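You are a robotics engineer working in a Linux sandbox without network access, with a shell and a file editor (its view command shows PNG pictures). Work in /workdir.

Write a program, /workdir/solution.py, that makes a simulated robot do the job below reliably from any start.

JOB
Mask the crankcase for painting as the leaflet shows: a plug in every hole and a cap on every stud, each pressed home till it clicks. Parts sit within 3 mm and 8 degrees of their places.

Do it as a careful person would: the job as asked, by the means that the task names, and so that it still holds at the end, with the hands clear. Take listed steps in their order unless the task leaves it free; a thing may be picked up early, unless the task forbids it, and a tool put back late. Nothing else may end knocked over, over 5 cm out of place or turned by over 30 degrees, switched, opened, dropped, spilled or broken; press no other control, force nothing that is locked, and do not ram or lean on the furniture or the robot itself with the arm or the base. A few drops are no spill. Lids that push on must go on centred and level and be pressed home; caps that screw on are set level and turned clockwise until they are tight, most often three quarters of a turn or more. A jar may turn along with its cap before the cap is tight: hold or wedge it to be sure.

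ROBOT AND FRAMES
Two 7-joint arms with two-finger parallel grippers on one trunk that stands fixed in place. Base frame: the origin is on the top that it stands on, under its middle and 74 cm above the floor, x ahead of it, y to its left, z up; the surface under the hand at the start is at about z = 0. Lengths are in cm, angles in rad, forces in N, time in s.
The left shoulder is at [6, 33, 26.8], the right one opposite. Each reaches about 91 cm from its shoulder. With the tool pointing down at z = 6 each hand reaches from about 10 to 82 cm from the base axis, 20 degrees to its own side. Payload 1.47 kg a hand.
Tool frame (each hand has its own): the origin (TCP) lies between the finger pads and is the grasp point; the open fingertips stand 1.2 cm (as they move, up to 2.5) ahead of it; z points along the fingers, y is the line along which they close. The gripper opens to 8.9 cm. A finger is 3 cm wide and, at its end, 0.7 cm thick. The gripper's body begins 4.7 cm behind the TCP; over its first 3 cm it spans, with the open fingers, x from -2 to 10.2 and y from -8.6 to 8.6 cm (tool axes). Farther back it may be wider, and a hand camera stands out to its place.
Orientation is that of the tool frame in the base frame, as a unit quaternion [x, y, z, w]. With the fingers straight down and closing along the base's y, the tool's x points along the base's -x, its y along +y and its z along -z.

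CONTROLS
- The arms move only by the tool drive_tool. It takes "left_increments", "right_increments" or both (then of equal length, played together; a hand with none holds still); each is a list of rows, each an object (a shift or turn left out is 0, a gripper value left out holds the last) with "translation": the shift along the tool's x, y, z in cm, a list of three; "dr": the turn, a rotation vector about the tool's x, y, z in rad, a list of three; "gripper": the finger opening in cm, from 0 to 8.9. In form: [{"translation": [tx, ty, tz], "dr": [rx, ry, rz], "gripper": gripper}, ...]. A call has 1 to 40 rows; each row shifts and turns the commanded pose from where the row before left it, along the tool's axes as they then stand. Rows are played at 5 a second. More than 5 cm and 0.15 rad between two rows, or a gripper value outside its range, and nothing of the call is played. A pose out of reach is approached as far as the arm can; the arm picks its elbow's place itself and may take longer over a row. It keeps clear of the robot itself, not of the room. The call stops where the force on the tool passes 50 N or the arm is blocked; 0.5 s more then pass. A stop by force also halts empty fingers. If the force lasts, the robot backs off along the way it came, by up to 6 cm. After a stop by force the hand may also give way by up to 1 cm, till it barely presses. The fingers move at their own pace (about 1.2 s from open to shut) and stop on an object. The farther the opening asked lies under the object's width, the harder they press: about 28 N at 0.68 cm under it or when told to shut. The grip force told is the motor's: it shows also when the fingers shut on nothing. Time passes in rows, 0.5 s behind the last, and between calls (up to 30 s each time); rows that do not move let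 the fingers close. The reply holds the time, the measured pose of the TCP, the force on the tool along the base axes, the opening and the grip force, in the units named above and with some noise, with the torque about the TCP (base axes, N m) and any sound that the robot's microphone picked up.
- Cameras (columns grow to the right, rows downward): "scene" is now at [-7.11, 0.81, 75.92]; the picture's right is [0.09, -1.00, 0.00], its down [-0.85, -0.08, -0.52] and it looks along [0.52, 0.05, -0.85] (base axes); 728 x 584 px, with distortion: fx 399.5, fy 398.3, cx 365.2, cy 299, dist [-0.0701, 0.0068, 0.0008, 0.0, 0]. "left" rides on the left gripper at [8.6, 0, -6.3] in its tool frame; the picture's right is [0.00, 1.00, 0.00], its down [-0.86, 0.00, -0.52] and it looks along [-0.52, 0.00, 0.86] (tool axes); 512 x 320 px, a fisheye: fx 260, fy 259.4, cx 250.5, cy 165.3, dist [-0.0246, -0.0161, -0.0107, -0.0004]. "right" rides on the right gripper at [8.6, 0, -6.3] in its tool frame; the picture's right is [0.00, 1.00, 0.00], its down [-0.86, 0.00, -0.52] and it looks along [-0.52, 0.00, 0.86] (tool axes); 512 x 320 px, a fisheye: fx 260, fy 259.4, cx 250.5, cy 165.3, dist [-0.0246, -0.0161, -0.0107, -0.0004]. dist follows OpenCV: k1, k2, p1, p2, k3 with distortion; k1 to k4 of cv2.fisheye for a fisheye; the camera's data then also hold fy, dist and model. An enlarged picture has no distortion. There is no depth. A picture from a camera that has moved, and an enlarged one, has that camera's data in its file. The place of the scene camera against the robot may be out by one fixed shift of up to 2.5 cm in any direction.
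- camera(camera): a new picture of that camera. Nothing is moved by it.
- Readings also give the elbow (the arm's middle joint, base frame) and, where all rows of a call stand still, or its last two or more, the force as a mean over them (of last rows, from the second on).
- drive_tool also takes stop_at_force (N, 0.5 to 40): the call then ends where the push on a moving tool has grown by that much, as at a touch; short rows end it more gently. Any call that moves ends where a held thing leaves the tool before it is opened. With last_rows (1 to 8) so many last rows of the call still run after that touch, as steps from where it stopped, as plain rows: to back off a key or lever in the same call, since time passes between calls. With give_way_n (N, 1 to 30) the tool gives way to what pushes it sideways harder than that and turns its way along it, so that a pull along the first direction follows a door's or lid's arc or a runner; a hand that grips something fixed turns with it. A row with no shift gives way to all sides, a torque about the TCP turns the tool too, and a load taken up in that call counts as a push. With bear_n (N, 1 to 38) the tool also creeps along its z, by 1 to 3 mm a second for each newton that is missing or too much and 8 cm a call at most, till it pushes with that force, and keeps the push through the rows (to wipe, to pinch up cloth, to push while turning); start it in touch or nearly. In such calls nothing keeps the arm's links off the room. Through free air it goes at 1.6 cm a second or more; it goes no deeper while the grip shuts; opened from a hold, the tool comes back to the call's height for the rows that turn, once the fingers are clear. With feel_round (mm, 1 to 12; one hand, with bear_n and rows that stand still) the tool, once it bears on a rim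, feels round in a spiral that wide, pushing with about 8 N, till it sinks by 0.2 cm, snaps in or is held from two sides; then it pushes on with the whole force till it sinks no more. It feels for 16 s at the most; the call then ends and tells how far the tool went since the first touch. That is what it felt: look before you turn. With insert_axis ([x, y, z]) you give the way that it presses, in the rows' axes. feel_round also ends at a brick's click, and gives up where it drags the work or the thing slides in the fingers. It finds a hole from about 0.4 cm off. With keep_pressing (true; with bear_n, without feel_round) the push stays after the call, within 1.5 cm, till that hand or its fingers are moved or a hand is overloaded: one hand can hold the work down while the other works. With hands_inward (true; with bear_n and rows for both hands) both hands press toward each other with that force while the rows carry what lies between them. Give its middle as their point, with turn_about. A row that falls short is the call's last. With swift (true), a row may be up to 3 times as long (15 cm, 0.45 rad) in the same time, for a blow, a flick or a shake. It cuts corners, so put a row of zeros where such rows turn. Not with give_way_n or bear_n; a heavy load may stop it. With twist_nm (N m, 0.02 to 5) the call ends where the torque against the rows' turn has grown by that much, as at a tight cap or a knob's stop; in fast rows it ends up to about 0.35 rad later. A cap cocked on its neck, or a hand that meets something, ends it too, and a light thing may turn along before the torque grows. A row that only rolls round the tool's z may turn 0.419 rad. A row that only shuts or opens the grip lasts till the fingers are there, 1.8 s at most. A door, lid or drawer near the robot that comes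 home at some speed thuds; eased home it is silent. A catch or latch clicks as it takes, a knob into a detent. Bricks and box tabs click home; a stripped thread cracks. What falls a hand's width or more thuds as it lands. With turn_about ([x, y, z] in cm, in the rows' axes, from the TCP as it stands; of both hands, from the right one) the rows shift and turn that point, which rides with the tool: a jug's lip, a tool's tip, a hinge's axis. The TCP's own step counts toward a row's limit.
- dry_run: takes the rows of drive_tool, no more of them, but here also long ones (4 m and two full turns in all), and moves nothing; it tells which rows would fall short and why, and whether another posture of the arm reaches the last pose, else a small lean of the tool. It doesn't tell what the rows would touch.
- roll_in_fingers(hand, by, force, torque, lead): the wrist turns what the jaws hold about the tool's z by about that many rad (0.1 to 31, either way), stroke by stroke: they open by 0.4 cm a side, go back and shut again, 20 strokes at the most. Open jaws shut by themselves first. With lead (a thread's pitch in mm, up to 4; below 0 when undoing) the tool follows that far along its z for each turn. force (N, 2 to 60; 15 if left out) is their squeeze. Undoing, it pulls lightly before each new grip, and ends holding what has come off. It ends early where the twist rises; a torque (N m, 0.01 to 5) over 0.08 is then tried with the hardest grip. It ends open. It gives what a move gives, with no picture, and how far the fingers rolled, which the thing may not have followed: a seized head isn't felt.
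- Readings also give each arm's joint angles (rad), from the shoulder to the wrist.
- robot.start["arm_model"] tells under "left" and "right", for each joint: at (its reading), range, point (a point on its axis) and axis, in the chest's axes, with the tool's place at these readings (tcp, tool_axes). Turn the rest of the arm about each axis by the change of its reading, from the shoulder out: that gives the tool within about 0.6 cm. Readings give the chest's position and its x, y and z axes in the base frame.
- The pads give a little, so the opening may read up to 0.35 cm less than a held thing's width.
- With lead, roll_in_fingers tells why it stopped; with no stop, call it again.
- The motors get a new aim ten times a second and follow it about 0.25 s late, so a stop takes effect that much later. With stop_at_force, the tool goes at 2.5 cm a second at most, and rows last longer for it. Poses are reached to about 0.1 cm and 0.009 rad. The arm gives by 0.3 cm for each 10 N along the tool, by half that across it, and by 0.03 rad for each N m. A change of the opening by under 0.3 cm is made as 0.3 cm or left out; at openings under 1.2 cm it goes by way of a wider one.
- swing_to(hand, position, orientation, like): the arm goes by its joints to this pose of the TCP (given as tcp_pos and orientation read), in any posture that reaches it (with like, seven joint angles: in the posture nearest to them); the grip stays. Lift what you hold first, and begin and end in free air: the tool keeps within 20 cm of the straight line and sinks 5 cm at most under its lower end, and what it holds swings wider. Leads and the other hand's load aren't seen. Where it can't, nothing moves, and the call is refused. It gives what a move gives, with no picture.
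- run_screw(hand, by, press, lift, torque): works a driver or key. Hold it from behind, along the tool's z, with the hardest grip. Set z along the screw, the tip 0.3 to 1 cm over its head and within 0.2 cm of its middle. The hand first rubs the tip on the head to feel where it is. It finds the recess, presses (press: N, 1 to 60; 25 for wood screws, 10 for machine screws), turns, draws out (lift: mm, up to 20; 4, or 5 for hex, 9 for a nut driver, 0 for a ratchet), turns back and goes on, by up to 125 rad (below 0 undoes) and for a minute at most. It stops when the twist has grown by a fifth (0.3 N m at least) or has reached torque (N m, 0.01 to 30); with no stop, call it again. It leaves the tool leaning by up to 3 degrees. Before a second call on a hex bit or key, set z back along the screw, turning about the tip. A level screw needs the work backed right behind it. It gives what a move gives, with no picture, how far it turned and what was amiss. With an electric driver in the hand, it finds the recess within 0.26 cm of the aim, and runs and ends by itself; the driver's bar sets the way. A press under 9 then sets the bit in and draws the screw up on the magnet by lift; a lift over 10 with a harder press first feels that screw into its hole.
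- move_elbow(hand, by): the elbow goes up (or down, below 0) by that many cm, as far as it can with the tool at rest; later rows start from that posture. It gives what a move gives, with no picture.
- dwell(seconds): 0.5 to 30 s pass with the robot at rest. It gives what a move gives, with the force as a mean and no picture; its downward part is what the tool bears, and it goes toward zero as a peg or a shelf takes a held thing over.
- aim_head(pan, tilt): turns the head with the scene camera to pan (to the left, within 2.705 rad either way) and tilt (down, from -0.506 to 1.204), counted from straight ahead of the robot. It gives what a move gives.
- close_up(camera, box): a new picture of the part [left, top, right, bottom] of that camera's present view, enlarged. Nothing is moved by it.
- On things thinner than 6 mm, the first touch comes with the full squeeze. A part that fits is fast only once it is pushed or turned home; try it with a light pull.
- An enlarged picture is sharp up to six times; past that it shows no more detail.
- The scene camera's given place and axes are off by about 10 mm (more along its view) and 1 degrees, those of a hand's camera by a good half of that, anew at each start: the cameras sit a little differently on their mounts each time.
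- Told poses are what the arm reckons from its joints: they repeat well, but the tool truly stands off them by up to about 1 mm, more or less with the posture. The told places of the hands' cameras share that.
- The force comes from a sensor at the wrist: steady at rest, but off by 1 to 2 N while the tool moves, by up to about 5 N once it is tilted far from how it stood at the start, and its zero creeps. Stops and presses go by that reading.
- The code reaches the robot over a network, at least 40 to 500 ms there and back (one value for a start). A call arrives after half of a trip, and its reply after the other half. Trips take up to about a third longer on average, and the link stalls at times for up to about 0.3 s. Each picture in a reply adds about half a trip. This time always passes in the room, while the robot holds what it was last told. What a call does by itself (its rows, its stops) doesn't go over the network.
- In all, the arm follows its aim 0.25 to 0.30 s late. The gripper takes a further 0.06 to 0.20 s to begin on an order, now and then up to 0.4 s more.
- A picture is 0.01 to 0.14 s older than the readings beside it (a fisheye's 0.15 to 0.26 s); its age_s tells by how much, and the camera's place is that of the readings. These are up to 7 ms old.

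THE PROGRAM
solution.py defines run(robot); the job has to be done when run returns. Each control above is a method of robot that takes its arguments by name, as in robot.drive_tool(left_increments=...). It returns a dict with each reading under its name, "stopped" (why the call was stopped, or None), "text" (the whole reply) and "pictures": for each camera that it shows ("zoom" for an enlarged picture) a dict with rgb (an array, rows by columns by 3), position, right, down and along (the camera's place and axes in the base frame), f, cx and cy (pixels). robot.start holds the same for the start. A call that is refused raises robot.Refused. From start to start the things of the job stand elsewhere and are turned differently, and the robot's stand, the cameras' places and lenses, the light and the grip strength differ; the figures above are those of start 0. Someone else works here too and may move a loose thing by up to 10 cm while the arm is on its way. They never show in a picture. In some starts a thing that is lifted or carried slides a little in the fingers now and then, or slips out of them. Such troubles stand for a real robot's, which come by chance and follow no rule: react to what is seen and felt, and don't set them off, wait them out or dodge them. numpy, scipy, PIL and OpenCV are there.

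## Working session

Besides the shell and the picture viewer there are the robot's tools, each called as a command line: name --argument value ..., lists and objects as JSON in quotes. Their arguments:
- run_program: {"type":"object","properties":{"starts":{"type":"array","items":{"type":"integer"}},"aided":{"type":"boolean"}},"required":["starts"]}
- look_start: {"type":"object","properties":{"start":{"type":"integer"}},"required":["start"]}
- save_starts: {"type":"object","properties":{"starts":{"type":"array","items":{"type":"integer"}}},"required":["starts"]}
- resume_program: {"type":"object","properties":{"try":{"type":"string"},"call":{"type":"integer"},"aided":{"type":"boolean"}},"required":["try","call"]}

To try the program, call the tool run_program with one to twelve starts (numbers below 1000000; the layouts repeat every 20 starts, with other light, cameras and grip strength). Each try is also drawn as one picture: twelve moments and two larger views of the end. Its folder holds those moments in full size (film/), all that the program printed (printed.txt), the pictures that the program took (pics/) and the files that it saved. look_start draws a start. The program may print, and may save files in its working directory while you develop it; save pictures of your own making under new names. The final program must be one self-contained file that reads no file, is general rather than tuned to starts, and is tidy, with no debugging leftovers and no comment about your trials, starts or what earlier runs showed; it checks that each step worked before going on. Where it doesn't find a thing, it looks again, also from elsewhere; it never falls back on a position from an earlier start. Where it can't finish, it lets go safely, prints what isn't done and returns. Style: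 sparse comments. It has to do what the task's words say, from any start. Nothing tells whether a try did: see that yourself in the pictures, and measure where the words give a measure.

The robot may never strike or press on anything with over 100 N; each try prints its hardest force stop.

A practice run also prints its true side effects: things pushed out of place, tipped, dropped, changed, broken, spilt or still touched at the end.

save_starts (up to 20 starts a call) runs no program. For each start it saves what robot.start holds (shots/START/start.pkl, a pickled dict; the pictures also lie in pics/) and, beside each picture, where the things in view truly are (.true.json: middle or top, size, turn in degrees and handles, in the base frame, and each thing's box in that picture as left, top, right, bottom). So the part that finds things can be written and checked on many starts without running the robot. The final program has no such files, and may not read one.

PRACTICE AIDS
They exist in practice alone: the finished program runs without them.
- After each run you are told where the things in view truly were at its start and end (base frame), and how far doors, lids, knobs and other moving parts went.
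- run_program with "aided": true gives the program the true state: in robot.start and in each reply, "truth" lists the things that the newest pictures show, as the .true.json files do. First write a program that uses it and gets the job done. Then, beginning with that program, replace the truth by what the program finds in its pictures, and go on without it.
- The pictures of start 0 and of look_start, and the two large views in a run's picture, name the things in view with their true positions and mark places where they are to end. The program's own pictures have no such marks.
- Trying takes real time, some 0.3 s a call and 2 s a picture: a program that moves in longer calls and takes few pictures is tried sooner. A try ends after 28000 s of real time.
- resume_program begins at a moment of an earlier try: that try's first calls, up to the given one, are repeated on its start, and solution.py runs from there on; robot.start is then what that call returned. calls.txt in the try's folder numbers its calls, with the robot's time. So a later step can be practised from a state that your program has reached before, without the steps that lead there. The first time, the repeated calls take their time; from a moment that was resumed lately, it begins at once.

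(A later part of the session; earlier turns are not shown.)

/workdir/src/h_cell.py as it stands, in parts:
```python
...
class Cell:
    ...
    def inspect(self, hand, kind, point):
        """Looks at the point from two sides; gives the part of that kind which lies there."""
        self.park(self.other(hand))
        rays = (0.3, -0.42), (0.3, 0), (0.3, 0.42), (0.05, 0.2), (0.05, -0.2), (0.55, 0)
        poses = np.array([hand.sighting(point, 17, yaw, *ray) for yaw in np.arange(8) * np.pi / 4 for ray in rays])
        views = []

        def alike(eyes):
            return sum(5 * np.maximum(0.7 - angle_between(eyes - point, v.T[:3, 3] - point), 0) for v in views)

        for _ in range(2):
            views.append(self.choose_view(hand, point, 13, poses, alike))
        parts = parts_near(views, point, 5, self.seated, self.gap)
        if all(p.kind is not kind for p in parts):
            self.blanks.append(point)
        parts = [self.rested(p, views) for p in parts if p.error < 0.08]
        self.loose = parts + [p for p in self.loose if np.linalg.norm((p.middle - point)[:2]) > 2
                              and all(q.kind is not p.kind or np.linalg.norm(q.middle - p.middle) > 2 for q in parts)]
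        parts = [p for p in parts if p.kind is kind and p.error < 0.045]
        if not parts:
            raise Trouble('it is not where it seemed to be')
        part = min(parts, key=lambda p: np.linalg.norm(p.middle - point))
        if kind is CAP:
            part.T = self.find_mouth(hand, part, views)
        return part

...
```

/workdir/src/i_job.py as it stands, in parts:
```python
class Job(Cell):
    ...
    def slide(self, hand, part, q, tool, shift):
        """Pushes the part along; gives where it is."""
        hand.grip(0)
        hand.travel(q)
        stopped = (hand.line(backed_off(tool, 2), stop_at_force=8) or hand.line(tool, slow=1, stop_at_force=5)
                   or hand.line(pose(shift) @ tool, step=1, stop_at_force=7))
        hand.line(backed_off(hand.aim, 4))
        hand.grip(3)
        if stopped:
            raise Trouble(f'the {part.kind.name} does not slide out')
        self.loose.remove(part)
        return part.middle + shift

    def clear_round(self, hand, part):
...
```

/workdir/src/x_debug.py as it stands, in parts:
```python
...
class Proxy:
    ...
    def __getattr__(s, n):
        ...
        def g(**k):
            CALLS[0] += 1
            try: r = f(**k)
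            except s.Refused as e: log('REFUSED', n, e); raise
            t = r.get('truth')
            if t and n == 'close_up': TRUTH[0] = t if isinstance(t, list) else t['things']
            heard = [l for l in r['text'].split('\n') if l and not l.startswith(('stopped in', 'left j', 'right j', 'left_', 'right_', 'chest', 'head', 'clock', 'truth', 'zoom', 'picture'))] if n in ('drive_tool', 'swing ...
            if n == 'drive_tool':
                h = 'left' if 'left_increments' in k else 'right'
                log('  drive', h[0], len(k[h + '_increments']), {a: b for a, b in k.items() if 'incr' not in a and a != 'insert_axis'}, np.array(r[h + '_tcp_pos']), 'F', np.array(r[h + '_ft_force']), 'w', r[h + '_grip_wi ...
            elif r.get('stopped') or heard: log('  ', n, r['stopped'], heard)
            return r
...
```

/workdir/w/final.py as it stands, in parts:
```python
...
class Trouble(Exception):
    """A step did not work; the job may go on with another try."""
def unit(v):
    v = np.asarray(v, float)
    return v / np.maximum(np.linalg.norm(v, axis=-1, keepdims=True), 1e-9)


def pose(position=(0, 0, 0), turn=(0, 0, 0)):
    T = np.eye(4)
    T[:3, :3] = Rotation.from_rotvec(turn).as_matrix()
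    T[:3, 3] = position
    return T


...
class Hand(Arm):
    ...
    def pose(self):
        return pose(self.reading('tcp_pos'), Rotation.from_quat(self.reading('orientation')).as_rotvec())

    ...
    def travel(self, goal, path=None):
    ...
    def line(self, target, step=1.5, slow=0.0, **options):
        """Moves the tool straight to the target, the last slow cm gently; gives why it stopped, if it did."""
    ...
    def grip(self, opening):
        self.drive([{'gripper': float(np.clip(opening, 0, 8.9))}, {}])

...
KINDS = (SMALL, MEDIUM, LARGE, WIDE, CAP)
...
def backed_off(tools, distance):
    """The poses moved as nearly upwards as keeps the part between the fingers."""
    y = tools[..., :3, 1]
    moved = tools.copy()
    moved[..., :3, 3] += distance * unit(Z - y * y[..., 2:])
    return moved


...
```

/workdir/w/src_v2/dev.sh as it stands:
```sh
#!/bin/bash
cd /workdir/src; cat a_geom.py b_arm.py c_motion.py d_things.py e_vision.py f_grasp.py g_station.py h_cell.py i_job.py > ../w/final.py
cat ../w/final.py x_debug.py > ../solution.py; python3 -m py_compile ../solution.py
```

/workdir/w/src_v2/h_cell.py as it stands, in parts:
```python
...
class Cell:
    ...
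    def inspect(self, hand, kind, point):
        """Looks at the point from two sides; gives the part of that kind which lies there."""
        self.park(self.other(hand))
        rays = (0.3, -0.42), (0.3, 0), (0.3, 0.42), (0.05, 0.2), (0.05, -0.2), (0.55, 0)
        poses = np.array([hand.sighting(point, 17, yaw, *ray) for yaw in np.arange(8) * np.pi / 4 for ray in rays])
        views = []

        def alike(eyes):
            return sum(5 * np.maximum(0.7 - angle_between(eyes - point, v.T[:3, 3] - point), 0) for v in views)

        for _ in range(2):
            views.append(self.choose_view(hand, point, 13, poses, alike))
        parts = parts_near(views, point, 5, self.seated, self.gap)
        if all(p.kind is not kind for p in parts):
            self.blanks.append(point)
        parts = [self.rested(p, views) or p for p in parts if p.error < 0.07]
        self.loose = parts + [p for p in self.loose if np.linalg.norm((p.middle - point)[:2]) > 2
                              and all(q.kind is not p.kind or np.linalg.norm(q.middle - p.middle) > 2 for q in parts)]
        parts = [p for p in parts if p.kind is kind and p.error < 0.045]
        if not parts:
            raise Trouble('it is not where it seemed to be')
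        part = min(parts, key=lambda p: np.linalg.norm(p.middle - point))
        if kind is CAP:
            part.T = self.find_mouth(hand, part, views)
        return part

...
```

```bash
cd /workdir; sed -n '110,$p' runs/019_start1/log.txt | grep -v "stops so far.*\]$" | cut -c1-200 | head -40; grep -B14 -A3 "left the tool" runs/019_start1/log.txt | cut -c1-200 | head -60; grep -c "left the tool" runs/01[67]*/log.txt
```

```text
[604 60] inspect right [ 48.34 -33.16   0.7 ] 2.0s small plug [ 48.59 -31.39   0.7 ] tilt 90 az 90 e 0.016 | dtrue [-0.01 -0.09  0.  ] tilt 90 
      wide plug [ 44.07 -38.82   2.73] tilt 4 az 5 e 0.028 | dtrue [-0.03 -0.02  0.13] tilt 0 
      stud cap [ 45.2  -29.66   5.64] tilt 117 az -49 e 0.077 | dtrue [ 2.7  -4.26  3.74] tilt 89 
      stud cap [ 42.52 -25.46   1.95] tilt 90 az 158 e 0.022 | dtrue [ 0.02 -0.06  0.05] tilt 89 
      stud cap [ 44.05 -29.51   1.95] tilt 90 az -52 e 0.025 | dtrue [ 1.55 -4.11  0.05] tilt 89
[604 60] plan  0.0s none
[604 60] plan  0.0s none
[604 60] slide plan 0.0s None
[604 66] plan ROUGH 4.3s 
      cost 5.59 ang -15 G [-1.12  1.17  2.47] w 2.8/3.6 tool [ 49.79 -32.2    3.37] z [-0.    0.25 -0.97] q [-0.33  0.17  0.25  2.33  0.33  0.7  -0.28] 
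      cost 2.72 ang -15 G [-1.12  1.17  2.47] w 2.8/4.0 tool [ 25.39 -38.44   4.8 ] z [-0.25  0.49 -0.83] q [-0.32 -0.25 -0.25  2.74  0.26  1.16 -2.28]
[607 68]   travel r [ 49.71 -32.67   7.75] 0.0s
[609 69]   single fit small plug [ 48.56 -31.32   0.7 ] tilt 90 az 90 e 0.007 | dtrue [-0.04 -0.02  0.  ] tilt 90 moved [-0.03  0.07  0.  ]
[617 74]   travel r [ 25.83 -38.41   9.22] 0.1s
[623 78]   travel r [ 32.46 -41.22  12.03] 0.0s
[629 81]   travel r [ 28.48 -44.81  10.34] 0.0s
[631 83] inspect right [ 24.57 -38.11   1.83] 1.2s small plug [ 24.24 -37.93   1.9 ] tilt 90 az 179 e 0.016 | dtrue [-0.06 -0.03  0.  ] tilt 90 
      wide plug [ 44.07 -38.82   2.73] tilt 4 az 5 e 0.028 | dtrue [-0.03 -0.02  0.13] tilt 0 
      stud cap [ 45.2  -29.66   5.64] tilt 117 az -49 e 0.077 | dtrue [ 2.7  -4.26  3.74] tilt 89 
      stud cap [ 42.52 -25.46   1.95] tilt 90 az 158 e 0.022 | dtrue [ 0.02 -0.06  0.05] tilt 89 
      stud cap [ 44.05 -29.51   1.95] tilt 90 az -52 e 0.025 | dtrue [ 1.55 -4.11  0.05] tilt 89
[631 83] plan  0.1s 
      cost 3.55 ang 30 G [-1.38  0.    1.63] w 1.4/2.6 tool [ 26.21 -37.97   3.91] z [-0.87  0.02 -0.5 ] q [ 1.05  0.82 -1.2   2.28  0.36  1.67  2.5 ] 
      cost 0.48 ang 30 G [-1.38  0.    1.63] w 1.4/2.6 tool [ 40.41 -15.06   7.12] z [-0.35  0.35 -0.87] q [ 0.49  0.1  -0.25  2.29  0.53  1.11  0.7 ]
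[636 85]   travel r [ 26.22 -37.94   8.4 ] 0.0s
[638 86]   single fit small plug [ 24.19 -37.95   1.9 ] tilt 90 az 179 e 0.006 | dtrue [-0.11 -0.05  0.  ] tilt 90 moved [-0.05 -0.02  0.  ]
[643 89] insert level [ 40.42 -15.06   7.12]
[645 90] travel TROUBLE stopped (right hand): the held thing left the tool; the commanded pose is now the measured one
[645 90] insert TROUBLE stopped (right hand): the held thing left the tool; the commanded pose is now the measured one
[645 90] fill_one TROUBLE stopped (right hand): the held thing left the tool; the commanded pose is now the measured one
[648 92]   travel r [ 19.69 -35.05  48.77] 0.0s
[651 94] FOLLOW 0.010 -0.001 0.000 
[651 94] survey 0.5s st(34.2,-28.4) st(44.0,-29.5) wi(44.1,-38.9) st(35.4,-46.0) st(42.4,-25.4) sm(32.5,-38.5) la(28.6,-27.6) la(39.4,-32.2) me(42.6,26.2) me(27.9,26.2)
[651 94] ==== fill small plug clock 985.4
[653 95]   travel r [ 39.15 -34.49  10.59] 0.0s
[656 96]   travel r [ 36.42 -45.2   10.59] 0.0s
[658 98] inspect right [ 32.48 -38.48   2.1 ] 1.2s small plug [ 32.47 -38.35   1.9 ] tilt 90 az 127 e 0.017 | dtrue [-0.03 -0.05  0.  ] tilt 90
[658 98] plan  0.2s 
      cost 3.73 ang -45 G [1.45 0.   2.01] w 1.4/2.6 tool [ 33.46 -39.66   4.34] z [-0.43  0.56 -0.71] q [-0.73  0.21  0.25  2.3   0.27  1.37  0.31] 
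      cost 0.82 ang -45 G [1.45 0.   2.01] w 1.4/2.6 tool [ 38.99 -11.2    6.8 ] z [-0.   -0.71 -0.71] q [ 1.09  0.38 -0.25  1.99 -0.41  1.42  2.6 ]
[633 84]    swing_to None ['stops so far: 3, the hardest at 50 N']
[634 84]    swing_to None ['stops so far: 3, the hardest at 50 N']
[635 85]    swing_to None ['stops so far: 3, the hardest at 50 N']
[636 85]    swing_to None ['stops so far: 3, the hardest at 50 N']
[636 85]   travel r [ 26.22 -37.94   8.4 ] 0.0s
[637 85]    dwell None ['stops so far: 3, the hardest at 50 N']
[638 86]   single fit small plug [ 24.19 -37.95   1.9 ] tilt 90 az 179 e 0.006 | dtrue [-0.11 -0.05  0.  ] tilt 90 moved [-0.05 -0.02  0.  ]
[639 86]   drive r 2 {'stop_at_force': 8} [ 26.2  -37.98   5.9 ] F [ 2.   0.3 -0.9] w 2.59 0.0  ['stops so far: 3, the hardest at 50 N']
[640 87]   drive r 7 {'stop_at_force': 5} [ 26.16 -37.95   3.92] F [ 1.6 -0.3 -1. ] w 2.59 0.0  ['stops so far: 3, the hardest at 50 N']
[641 87]   drive r 2 {} [ 26.16 -37.95   3.92] F [ 1.8  0.1 -0.7] w 1.32 28.0  ['stops so far: 3, the hardest at 50 N']
[642 88]   drive r 2 {'stop_at_force': 9} [ 26.13 -37.95   5.87] F [ 2.   0.1 -1. ] w 1.32 27.6  ['stops so far: 3, the hardest at 50 N']
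[643 89]   drive r 2 {} [ 26.09 -37.96   8.41] F [ 1.7  0.  -1.3] w 1.32 27.7  ['stops so far: 3, the hardest at 50 N']
[643 89] insert level [ 40.42 -15.06   7.12]
[644 89]    swing_to None ['stops so far: 3, the hardest at 50 N']
[645 90]    swing_to stopped (right hand): the held thing left the tool; the commanded pose is now the measured one ['stops so far: 3, the hardest at 50 N', 'stopped (right hand): the held thing left 
[645 90] travel TROUBLE stopped (right hand): the held thing left the tool; the commanded pose is now the measured one
[645 90] insert TROUBLE stopped (right hand): the held thing left the tool; the commanded pose is now the measured one
[645 90] fill_one TROUBLE stopped (right hand): the held thing left the tool; the commanded pose is now the measured one
[646 91]   drive r 2 {} [ 34.09 -40.26  14.07] F [2.5 1.  0.2] w 3.0 0.1  ['stops so far: 3, the hardest at 50 N']
[647 91]    swing_to None ['stops so far: 3, the hardest at 50 N']
[648 92]    swing_to None ['stops so far: 3, the hardest at 50 N']
runs/016_start12/log.txt:0
runs/016_start17/log.txt:0
runs/016_start18/log.txt:0
runs/016_start2/log.txt:0
runs/016_start3/log.txt:0
runs/016_start8/log.txt:0
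runs/017_start1/log.txt:4
runs/017_start10/log.txt:0
runs/017_start11/log.txt:0
runs/017_start12/log.txt:0
runs/017_start13/log.txt:0
runs/017_start14/log.txt:0
runs/017_start16/log.txt:0
runs/017_start19/log.txt:0
runs/017_start2/log.txt:0
runs/017_start4/log.txt:0
runs/017_start5/log.txt:0
runs/017_start7/log.txt:4
```

```bash
cd /workdir/src; python3 - <<'E'
def sub(f,a,b):
    s=open(f).read(); assert s.count(a)==1,(f,a,s.count(a)); open(f,'w').write(s.replace(a,b))
sub('h_cell.py',"for p in parts if p.error < 0.08]","for p in parts if p.error < 0.07]")
sub('i_job.py','''        """Pushes the part along; gives where it is."""
        hand.grip(0)
        hand.travel(q)
        stopped = (hand.line(backed_off(tool, 2), stop_at_force=8) or hand.line(tool, slow=1, stop_at_force=5)
                   or hand.line(pose(shift) @ tool, step=1, stop_at_force=7))
        hand.line(backed_off(hand.aim, 4))
        hand.grip(3)
        if stopped:
            raise Trouble(f'the {part.kind.name} does not slide out')
        self.loose.remove(part)
        return part.middle + shift
''','''        """Pushes the part along in slow strokes, easing off where it jams; gives where it is."""
        hand.grip(0)
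        hand.travel(q)
        way, length, gone, jams = unit(shift), np.linalg.norm(shift), 0, 0
        blocked = hand.line(backed_off(tool, 2), stop_at_force=8) or hand.line(tool, slow=1, stop_at_force=5)
        while not blocked and gone < length - 0.1 and jams < 8:
            if hand.line(pose(way * min(gone + 2.7, length)) @ tool, slow=2.7, stop_at_force=5):
                jams += 1
                hand.line(pose(-0.8 * way) @ hand.aim)
            gone = (hand.aim - tool)[:3, 3] @ way
        hand.line(backed_off(hand.aim, 4))
        hand.grip(3)
        if gone < length - 0.1:
            raise Trouble(f'the {part.kind.name} does not slide out')
        self.loose.remove(part)
        return part.middle + shift - 1.3 * way
''')
sub('x_debug.py',"'stopped in', 'left j'","'stopped in', 'stops so far', 'left j'")
E
./dev.sh; cat > ../hook.py <<'E'
_ins = Job.insert
def _stop(s, h, w):
    _ins(s, h, w); s.open_seats = {k: [] for k in KINDS}
Job.insert = _stop
E
```

```text
(no output)
```

resume_program --try "017_start1" --call 514 --aided true

```text
start 1: the program ran to its end; ended at 953 s after 97 calls; force stops 0; side effects: none; picture: runs/020_start1/film.png
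truly, at the start (base frame, cm): small plug middle [31.8, 28.6, 1.9], turned 36.0 degrees; small plug middle [27.1, 9.9, 1.9], turned 24.0 degrees; small plug middle [41.3, 21.4, 1.9], turned 96.0 degrees; small plug middle [32.3, 9.7, 1.9], turned -24.0 degrees; small plug middle [32.8, 22.5, 1.9], turned 85.0 degrees; small plug middle [43.4, -19.4, 1.9], turned 3.0 degrees; small plug middle [45.2, 17.0, 1.9], turned -150.0 degrees; small plug middle [45.6, 10.9, 1.9], turned -166.0 degrees; medium plug middle [27.7, 26.1, 2.6], turned -45.0 degrees; medium plug middle [42.3, 26.1, 2.6], turned -132.0 degrees; large plug middle [28.5, -27.5, 2.6], turned -90.0 degrees; large plug middle [39.3, -32.1, 2.6], turned -61.0 degrees; wide plug middle [44.1, -38.8, 2.6], turned 177.0 degrees; stud cap middle [34.2, -28.2, 2.0], turned -161.0 degrees; stud cap middle [35.5, -46.0, 0.8], turned -70.0 degrees; stud cap middle [42.6, -25.2, 2.0], turned 158.0 degrees
truly, at the end (base frame, cm): small plug middle [35.5, -19.4, 5.2], turned -39.0 degrees; small plug middle [28.7, 5.3, 5.2], turned 2.0 degrees; small plug middle [29.6, -19.4, 5.2], turned -27.0 degrees; small plug middle [36.4, 5.3, 5.2], turned 54.0 degrees; small plug middle [26.0, -13.6, 5.2], turned -26.0 degrees; small plug middle [39.0, -13.6, 5.2], turned 55.0 degrees; small plug middle [40.2, -1.4, 5.2], turned 118.0 degrees; small plug middle [24.8, -1.4, 5.2], turned 85.0 degrees; medium plug middle [27.7, 26.1, 2.6], turned -45.0 degrees; medium plug middle [42.3, 26.1, 2.6], turned -132.0 degrees; large plug middle [28.5, -27.5, 2.6], turned -90.0 degrees; large plug middle [39.3, -32.1, 2.6], turned -61.0 degrees; wide plug middle [44.1, -38.8, 2.6], turned 177.0 degrees; stud cap middle [34.3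, -28.4, 1.9], turned -74.0 degrees; stud cap middle [35.5, -46.0, 0.8], turned -70.0 degrees; stud cap middle [42.5, -25.4, 1.9], turned -115.0 degrees
Every plug and cap is home.
```

```bash
cd /workdir; grep -v travel runs/020_start1/log.txt | cut -c1-210 | head -80; rm hook.py resume.txt
```

```text
[520 4] FOLLOW -0.000 -0.000 -0.000 
[520 4] survey 0.4s st(34.2,-28.4) st(44.0,-29.5) wi(44.1,-38.9) st(35.5,-46.1) st(42.4,-25.4) la(28.6,-27.6) la(39.4,-32.2) me(42.6,26.2) me(27.9,26.2) sm(47.5,-10.8)
[520 4] ==== fill small plug clock 770.4
[527 9] inspect right [ 47.45 -10.76   2.1 ] 1.1s small plug [ 48.24 -10.85   0.7 ] tilt 90 az 88 e 0.027 | dtrue [ 0.04 -0.05  0.  ] tilt 90
[527 9] plan  0.0s none
[527 10] plan  0.0s none
[527 11] slide plan 0.3s (array([47.99, -7.21,  3.48]), array([ 0.22,  0.  , -0.98]), array([ -0.  , -22.32,  -0.  ]))
[528 12]   drive r 2 {} [ 43.46 -17.42  10.58] F [0.9 0.4 0.2] w 0.0 23.0  
[530 13]   drive r 2 {'stop_at_force': 8} [47.57 -7.15  5.42] F [0.9 0.7 0. ] w 0.0 22.3  
[531 14]   drive r 11 {'stop_at_force': 5} [47.99 -7.16  3.51] F [0.6 0.8 0.2] w 0.0 22.6  
[532 16]   drive r 28 {'stop_at_force': 5} [47.99 -9.89  3.51] F [0.8 0.8 1. ] w 0.0 23.1  
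[533 18]   drive r 27 {'stop_at_force': 5} [ 47.95 -12.55   3.51] F [1.  0.5 0.1] w 0.0 22.0  
[534 20]   drive r 28 {'stop_at_force': 5} [ 48.07 -15.24   3.52] F [0.5 0.8 0.8] w 0.0 22.5  
[535 22]   drive r 27 {'stop_at_force': 5} [ 48.02 -16.97   3.5 ] F [1.1 0.8 0.2] w 0.0 22.9 stopped in row 19 (right hand): the force on the tool changed by as much as 
[536 22]   drive r 1 {} [ 47.96 -16.24   3.47] F [1.  0.6 0.1] w 0.0 23.0  
[537 24]   drive r 28 {'stop_at_force': 5} [ 47.99 -18.9    3.51] F [0.7 0.7 0.4] w 0.0 22.0  
[538 26]   drive r 28 {'stop_at_force': 5} [ 47.96 -21.6    3.51] F [0.8 0.9 0.1] w 0.0 22.6  
[539 29]   drive r 28 {'stop_at_force': 5} [ 47.95 -24.34   3.49] F [ 0.7  0.9 -0.1] w 0.0 22.5  
[540 31]   drive r 27 {'stop_at_force': 5} [ 48.01 -27.05   3.52] F [0.9 0.7 0.4] w 0.0 22.3  
[541 33]   drive r 26 {'stop_at_force': 5} [ 47.95 -29.66   3.52] F [1.1 0.4 0.1] w 0.0 22.4  
[542 33]   drive r 3 {} [ 47.1  -29.56   7.35] F [ 0.9  0.6 -0.1] w 0.0 23.2  
[543 34]   drive r 2 {} [ 47.11 -29.56   7.34] F [ 1.   0.7 -0.2] w 3.0 0.1  
[549 38] inspect right [ 48.24 -31.86   0.7 ] 1.4s small plug [ 48.42 -31.53   0.7 ] tilt 90 az 90 e 0.016 | dtrue [ 0.02 -0.03  0.  ] tilt 90 
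      wide plug [ 44.08 -38.82   2.78] tilt 5 az 15 e 0.027 | dtrue [-0.02 -0.02  0.18] tilt 0
[549 38] plan  0.0s none
[549 38] plan  0.0s none
[549 38] slide plan 0.0s None
[549 41] plan ROUGH 2.4s 
      cost 5.32 ang 30 G [-1.06  1.17  2.51] w 2.8/3.6 tool [ 49.39 -32.09   3.41] z [-0.02  0.22 -0.97] q [-0.32  0.16  0.25  2.33  0.28  0.72 -0.41] 
      cost 2.50 ang 30 G [-1.06  1.17  2.51] w 2.8/4.0 tool [ 25.12 -38.66   4.72] z [-0.22  0.47 -0.85] q [-0.34 -0.3  -0.25  2.78  0.24  1.14 -2.47]
[550 42]   drive r 2 {} [ 44.25 -38.5    9.26] F [0.9 0.5 0.1] w 3.59 0.0  
[554 44]   single fit small plug [ 48.4  -31.52   0.7 ] tilt 90 az 89 e 0.007 | dtrue [-0.   -0.02  0.  ] tilt 90 moved [-0.02  0.01  0.  ]
[555 44]   drive r 2 {'stop_at_force': 8} [ 49.34 -32.45   5.35] F [1.3 0.8 0. ] w 3.59 0.1  
[556 45]   drive r 8 {'stop_at_force': 5} [ 49.29 -32.04   3.34] F [1.5 0.8 0.2] w 3.59 0.1  
[557 46]   drive r 2 {} [ 49.29 -32.04   3.34] F [1.4 1.  0.5] w 1.59 27.7  
[558 46]   drive r 2 {'stop_at_force': 9} [ 49.38 -32.52   5.31] F [1.6 0.8 0. ] w 1.59 27.6  
[559 47]   drive r 2 {} [ 49.46 -32.49   7.78] F [1.3 0.6 0. ] w 1.59 27.4  
[563 50]   drive r 3 {'stop_at_force': 4} [ 25.23 -38.61   5.73] F [2.1 0.7 0.1] w 1.59 27.8  
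[564 52]   drive r 12 {'stop_at_force': 3} [ 25.16 -38.68   4.69] F [2.  0.6 1. ] w 1.59 27.8 stopped in row 12 (right hand): the force on the tool changed by as much as 
[565 52]   drive r 2 {} [ 25.16 -38.68   4.69] F [2.  0.7 0.1] w 3.97 0.0  
[566 53]   drive r 2 {} [ 25.39 -38.59   6.67] F [2.  0.3 0. ] w 3.97 0.1  
[567 53]   drive r 2 {} [ 25.39 -38.58   9.18] F [2.5 0.8 0. ] w 3.97 0.1  
[575 58] inspect right [ 24.61 -38.12   1.97] 0.9s small plug [ 24.26 -38.25   1.9 ] tilt 90 az -174 e 0.016 | dtrue [-0.04 -0.05  0.  ] tilt 90 
      wide plug [ 44.08 -38.82   2.78] tilt 5 az 15 e 0.027 | dtrue [-0.02 -0.02  0.18] tilt 0
[575 58] plan  0.1s 
      cost 4.03 ang 30 G [-1.38  0.    1.63] w 1.4/2.6 tool [ 26.22 -38.03   3.91] z [-0.86 -0.1  -0.5 ] q [ 1.12  0.81 -1.2   2.3   0.31  1.62  2.48] 
      cost 0.48 ang 30 G [-1.38  0.    1.63] w 1.4/2.6 tool [ 40.41 -15.06   7.12] z [-0.35  0.35 -0.87] q [ 0.49  0.1  -0.25  2.29  0.53  1.11  0.7 ]
[576 58]   drive r 2 {} [ 32.16 -40.04  10.43] F [0.5 0.6 0. ] w 2.57 0.0  
[583 61]   single fit small plug [ 24.21 -38.26   1.9 ] tilt 90 az -174 e 0.007 | dtrue [-0.09 -0.06  0.  ] tilt 90 moved [-0.05 -0.01  0.  ]
[584 61]   drive r 2 {'stop_at_force': 8} [ 26.21 -38.07   5.9 ] F [ 1.4 -0.3 -1.1] w 2.57 0.1  
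[585 62]   drive r 7 {'stop_at_force': 5} [ 26.16 -38.04   3.87] F [ 1.8 -0.3 -1.1] w 2.57 0.1  
[586 63]   drive r 2 {} [ 26.16 -38.04   3.87] F [ 1.8 -0.3 -1. ] w 1.32 27.8  
[587 63]   drive r 2 {'stop_at_force': 9} [ 26.2  -38.04   5.92] F [ 2.  -0.6 -1.3] w 1.32 28.0  
[588 64]   drive r 2 {} [ 26.16 -38.06   8.39] F [ 1.5 -0.4 -1.6] w 1.32 28.6  
[588 64] insert level [ 40.38 -15.03   7.11]
[593 67] HELD small plug [ 38.99 -13.66   9.68] tilt 0 az -69 e None | dtrue [-0.01  0.04 -0.12] tilt 0
[594 68]   drive r 3 {'stop_at_force': 6} [ 40.4  -15.07   8.46] F [ 1.9  0.5 -0.1] w 1.35 27.7  
[595 70]   drive r 16 {'stop_at_force': 6} [ 40.43 -14.99   7.15] F [1.7 0.4 0.5] w 1.35 27.8 stopped in row 16 (right hand): the force on the tool changed by as much as 
[596 71]   drive r 1 {} [ 40.46 -14.97   7.14] F [0.5 0.  5. ] w 1.35 28.1  
[597 71]   drive r 1 {} [ 40.47 -14.98   7.12] F [-0.4  0.2 11.5] w 1.35 27.6  
[598 72]   drive r 1 {} [ 40.48 -14.98   7.1 ] F [-2.3 -0.5 16.8] w 1.35 28.1  
[599 73]   drive r 1 {} [ 40.43 -14.99   6.99] F [-2.9 -2.  21.6] w 1.35 27.7  ['heard: snap']
[600 73]   drive r 2 {} [ 40.5  -15.03   7.05] F [3.6 0.5 1.7] w 2.57 0.2  
[601 74]   drive r 2 {} [ 40.13 -15.05   8.1 ] F [ 1.7  0.8 -0.1] w 2.57 0.0  
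[602 74]   drive r 2 {} [ 40.17 -15.04  10.7 ] F [ 1.7  0.7 -0.2] w 2.57 0.0  
[608 77] FOLLOW -0.005 0.001 0.002 
[608 77] survey 0.4s st(34.2,-28.4) st(44.0,-29.5) wi(44.1,-38.9) st(35.5,-46.0) st(42.4,-25.4) la(28.6,-27.6) la(39.4,-32.2) me(42.6,26.2) me(27.9,26.3)
[608 77] END
```

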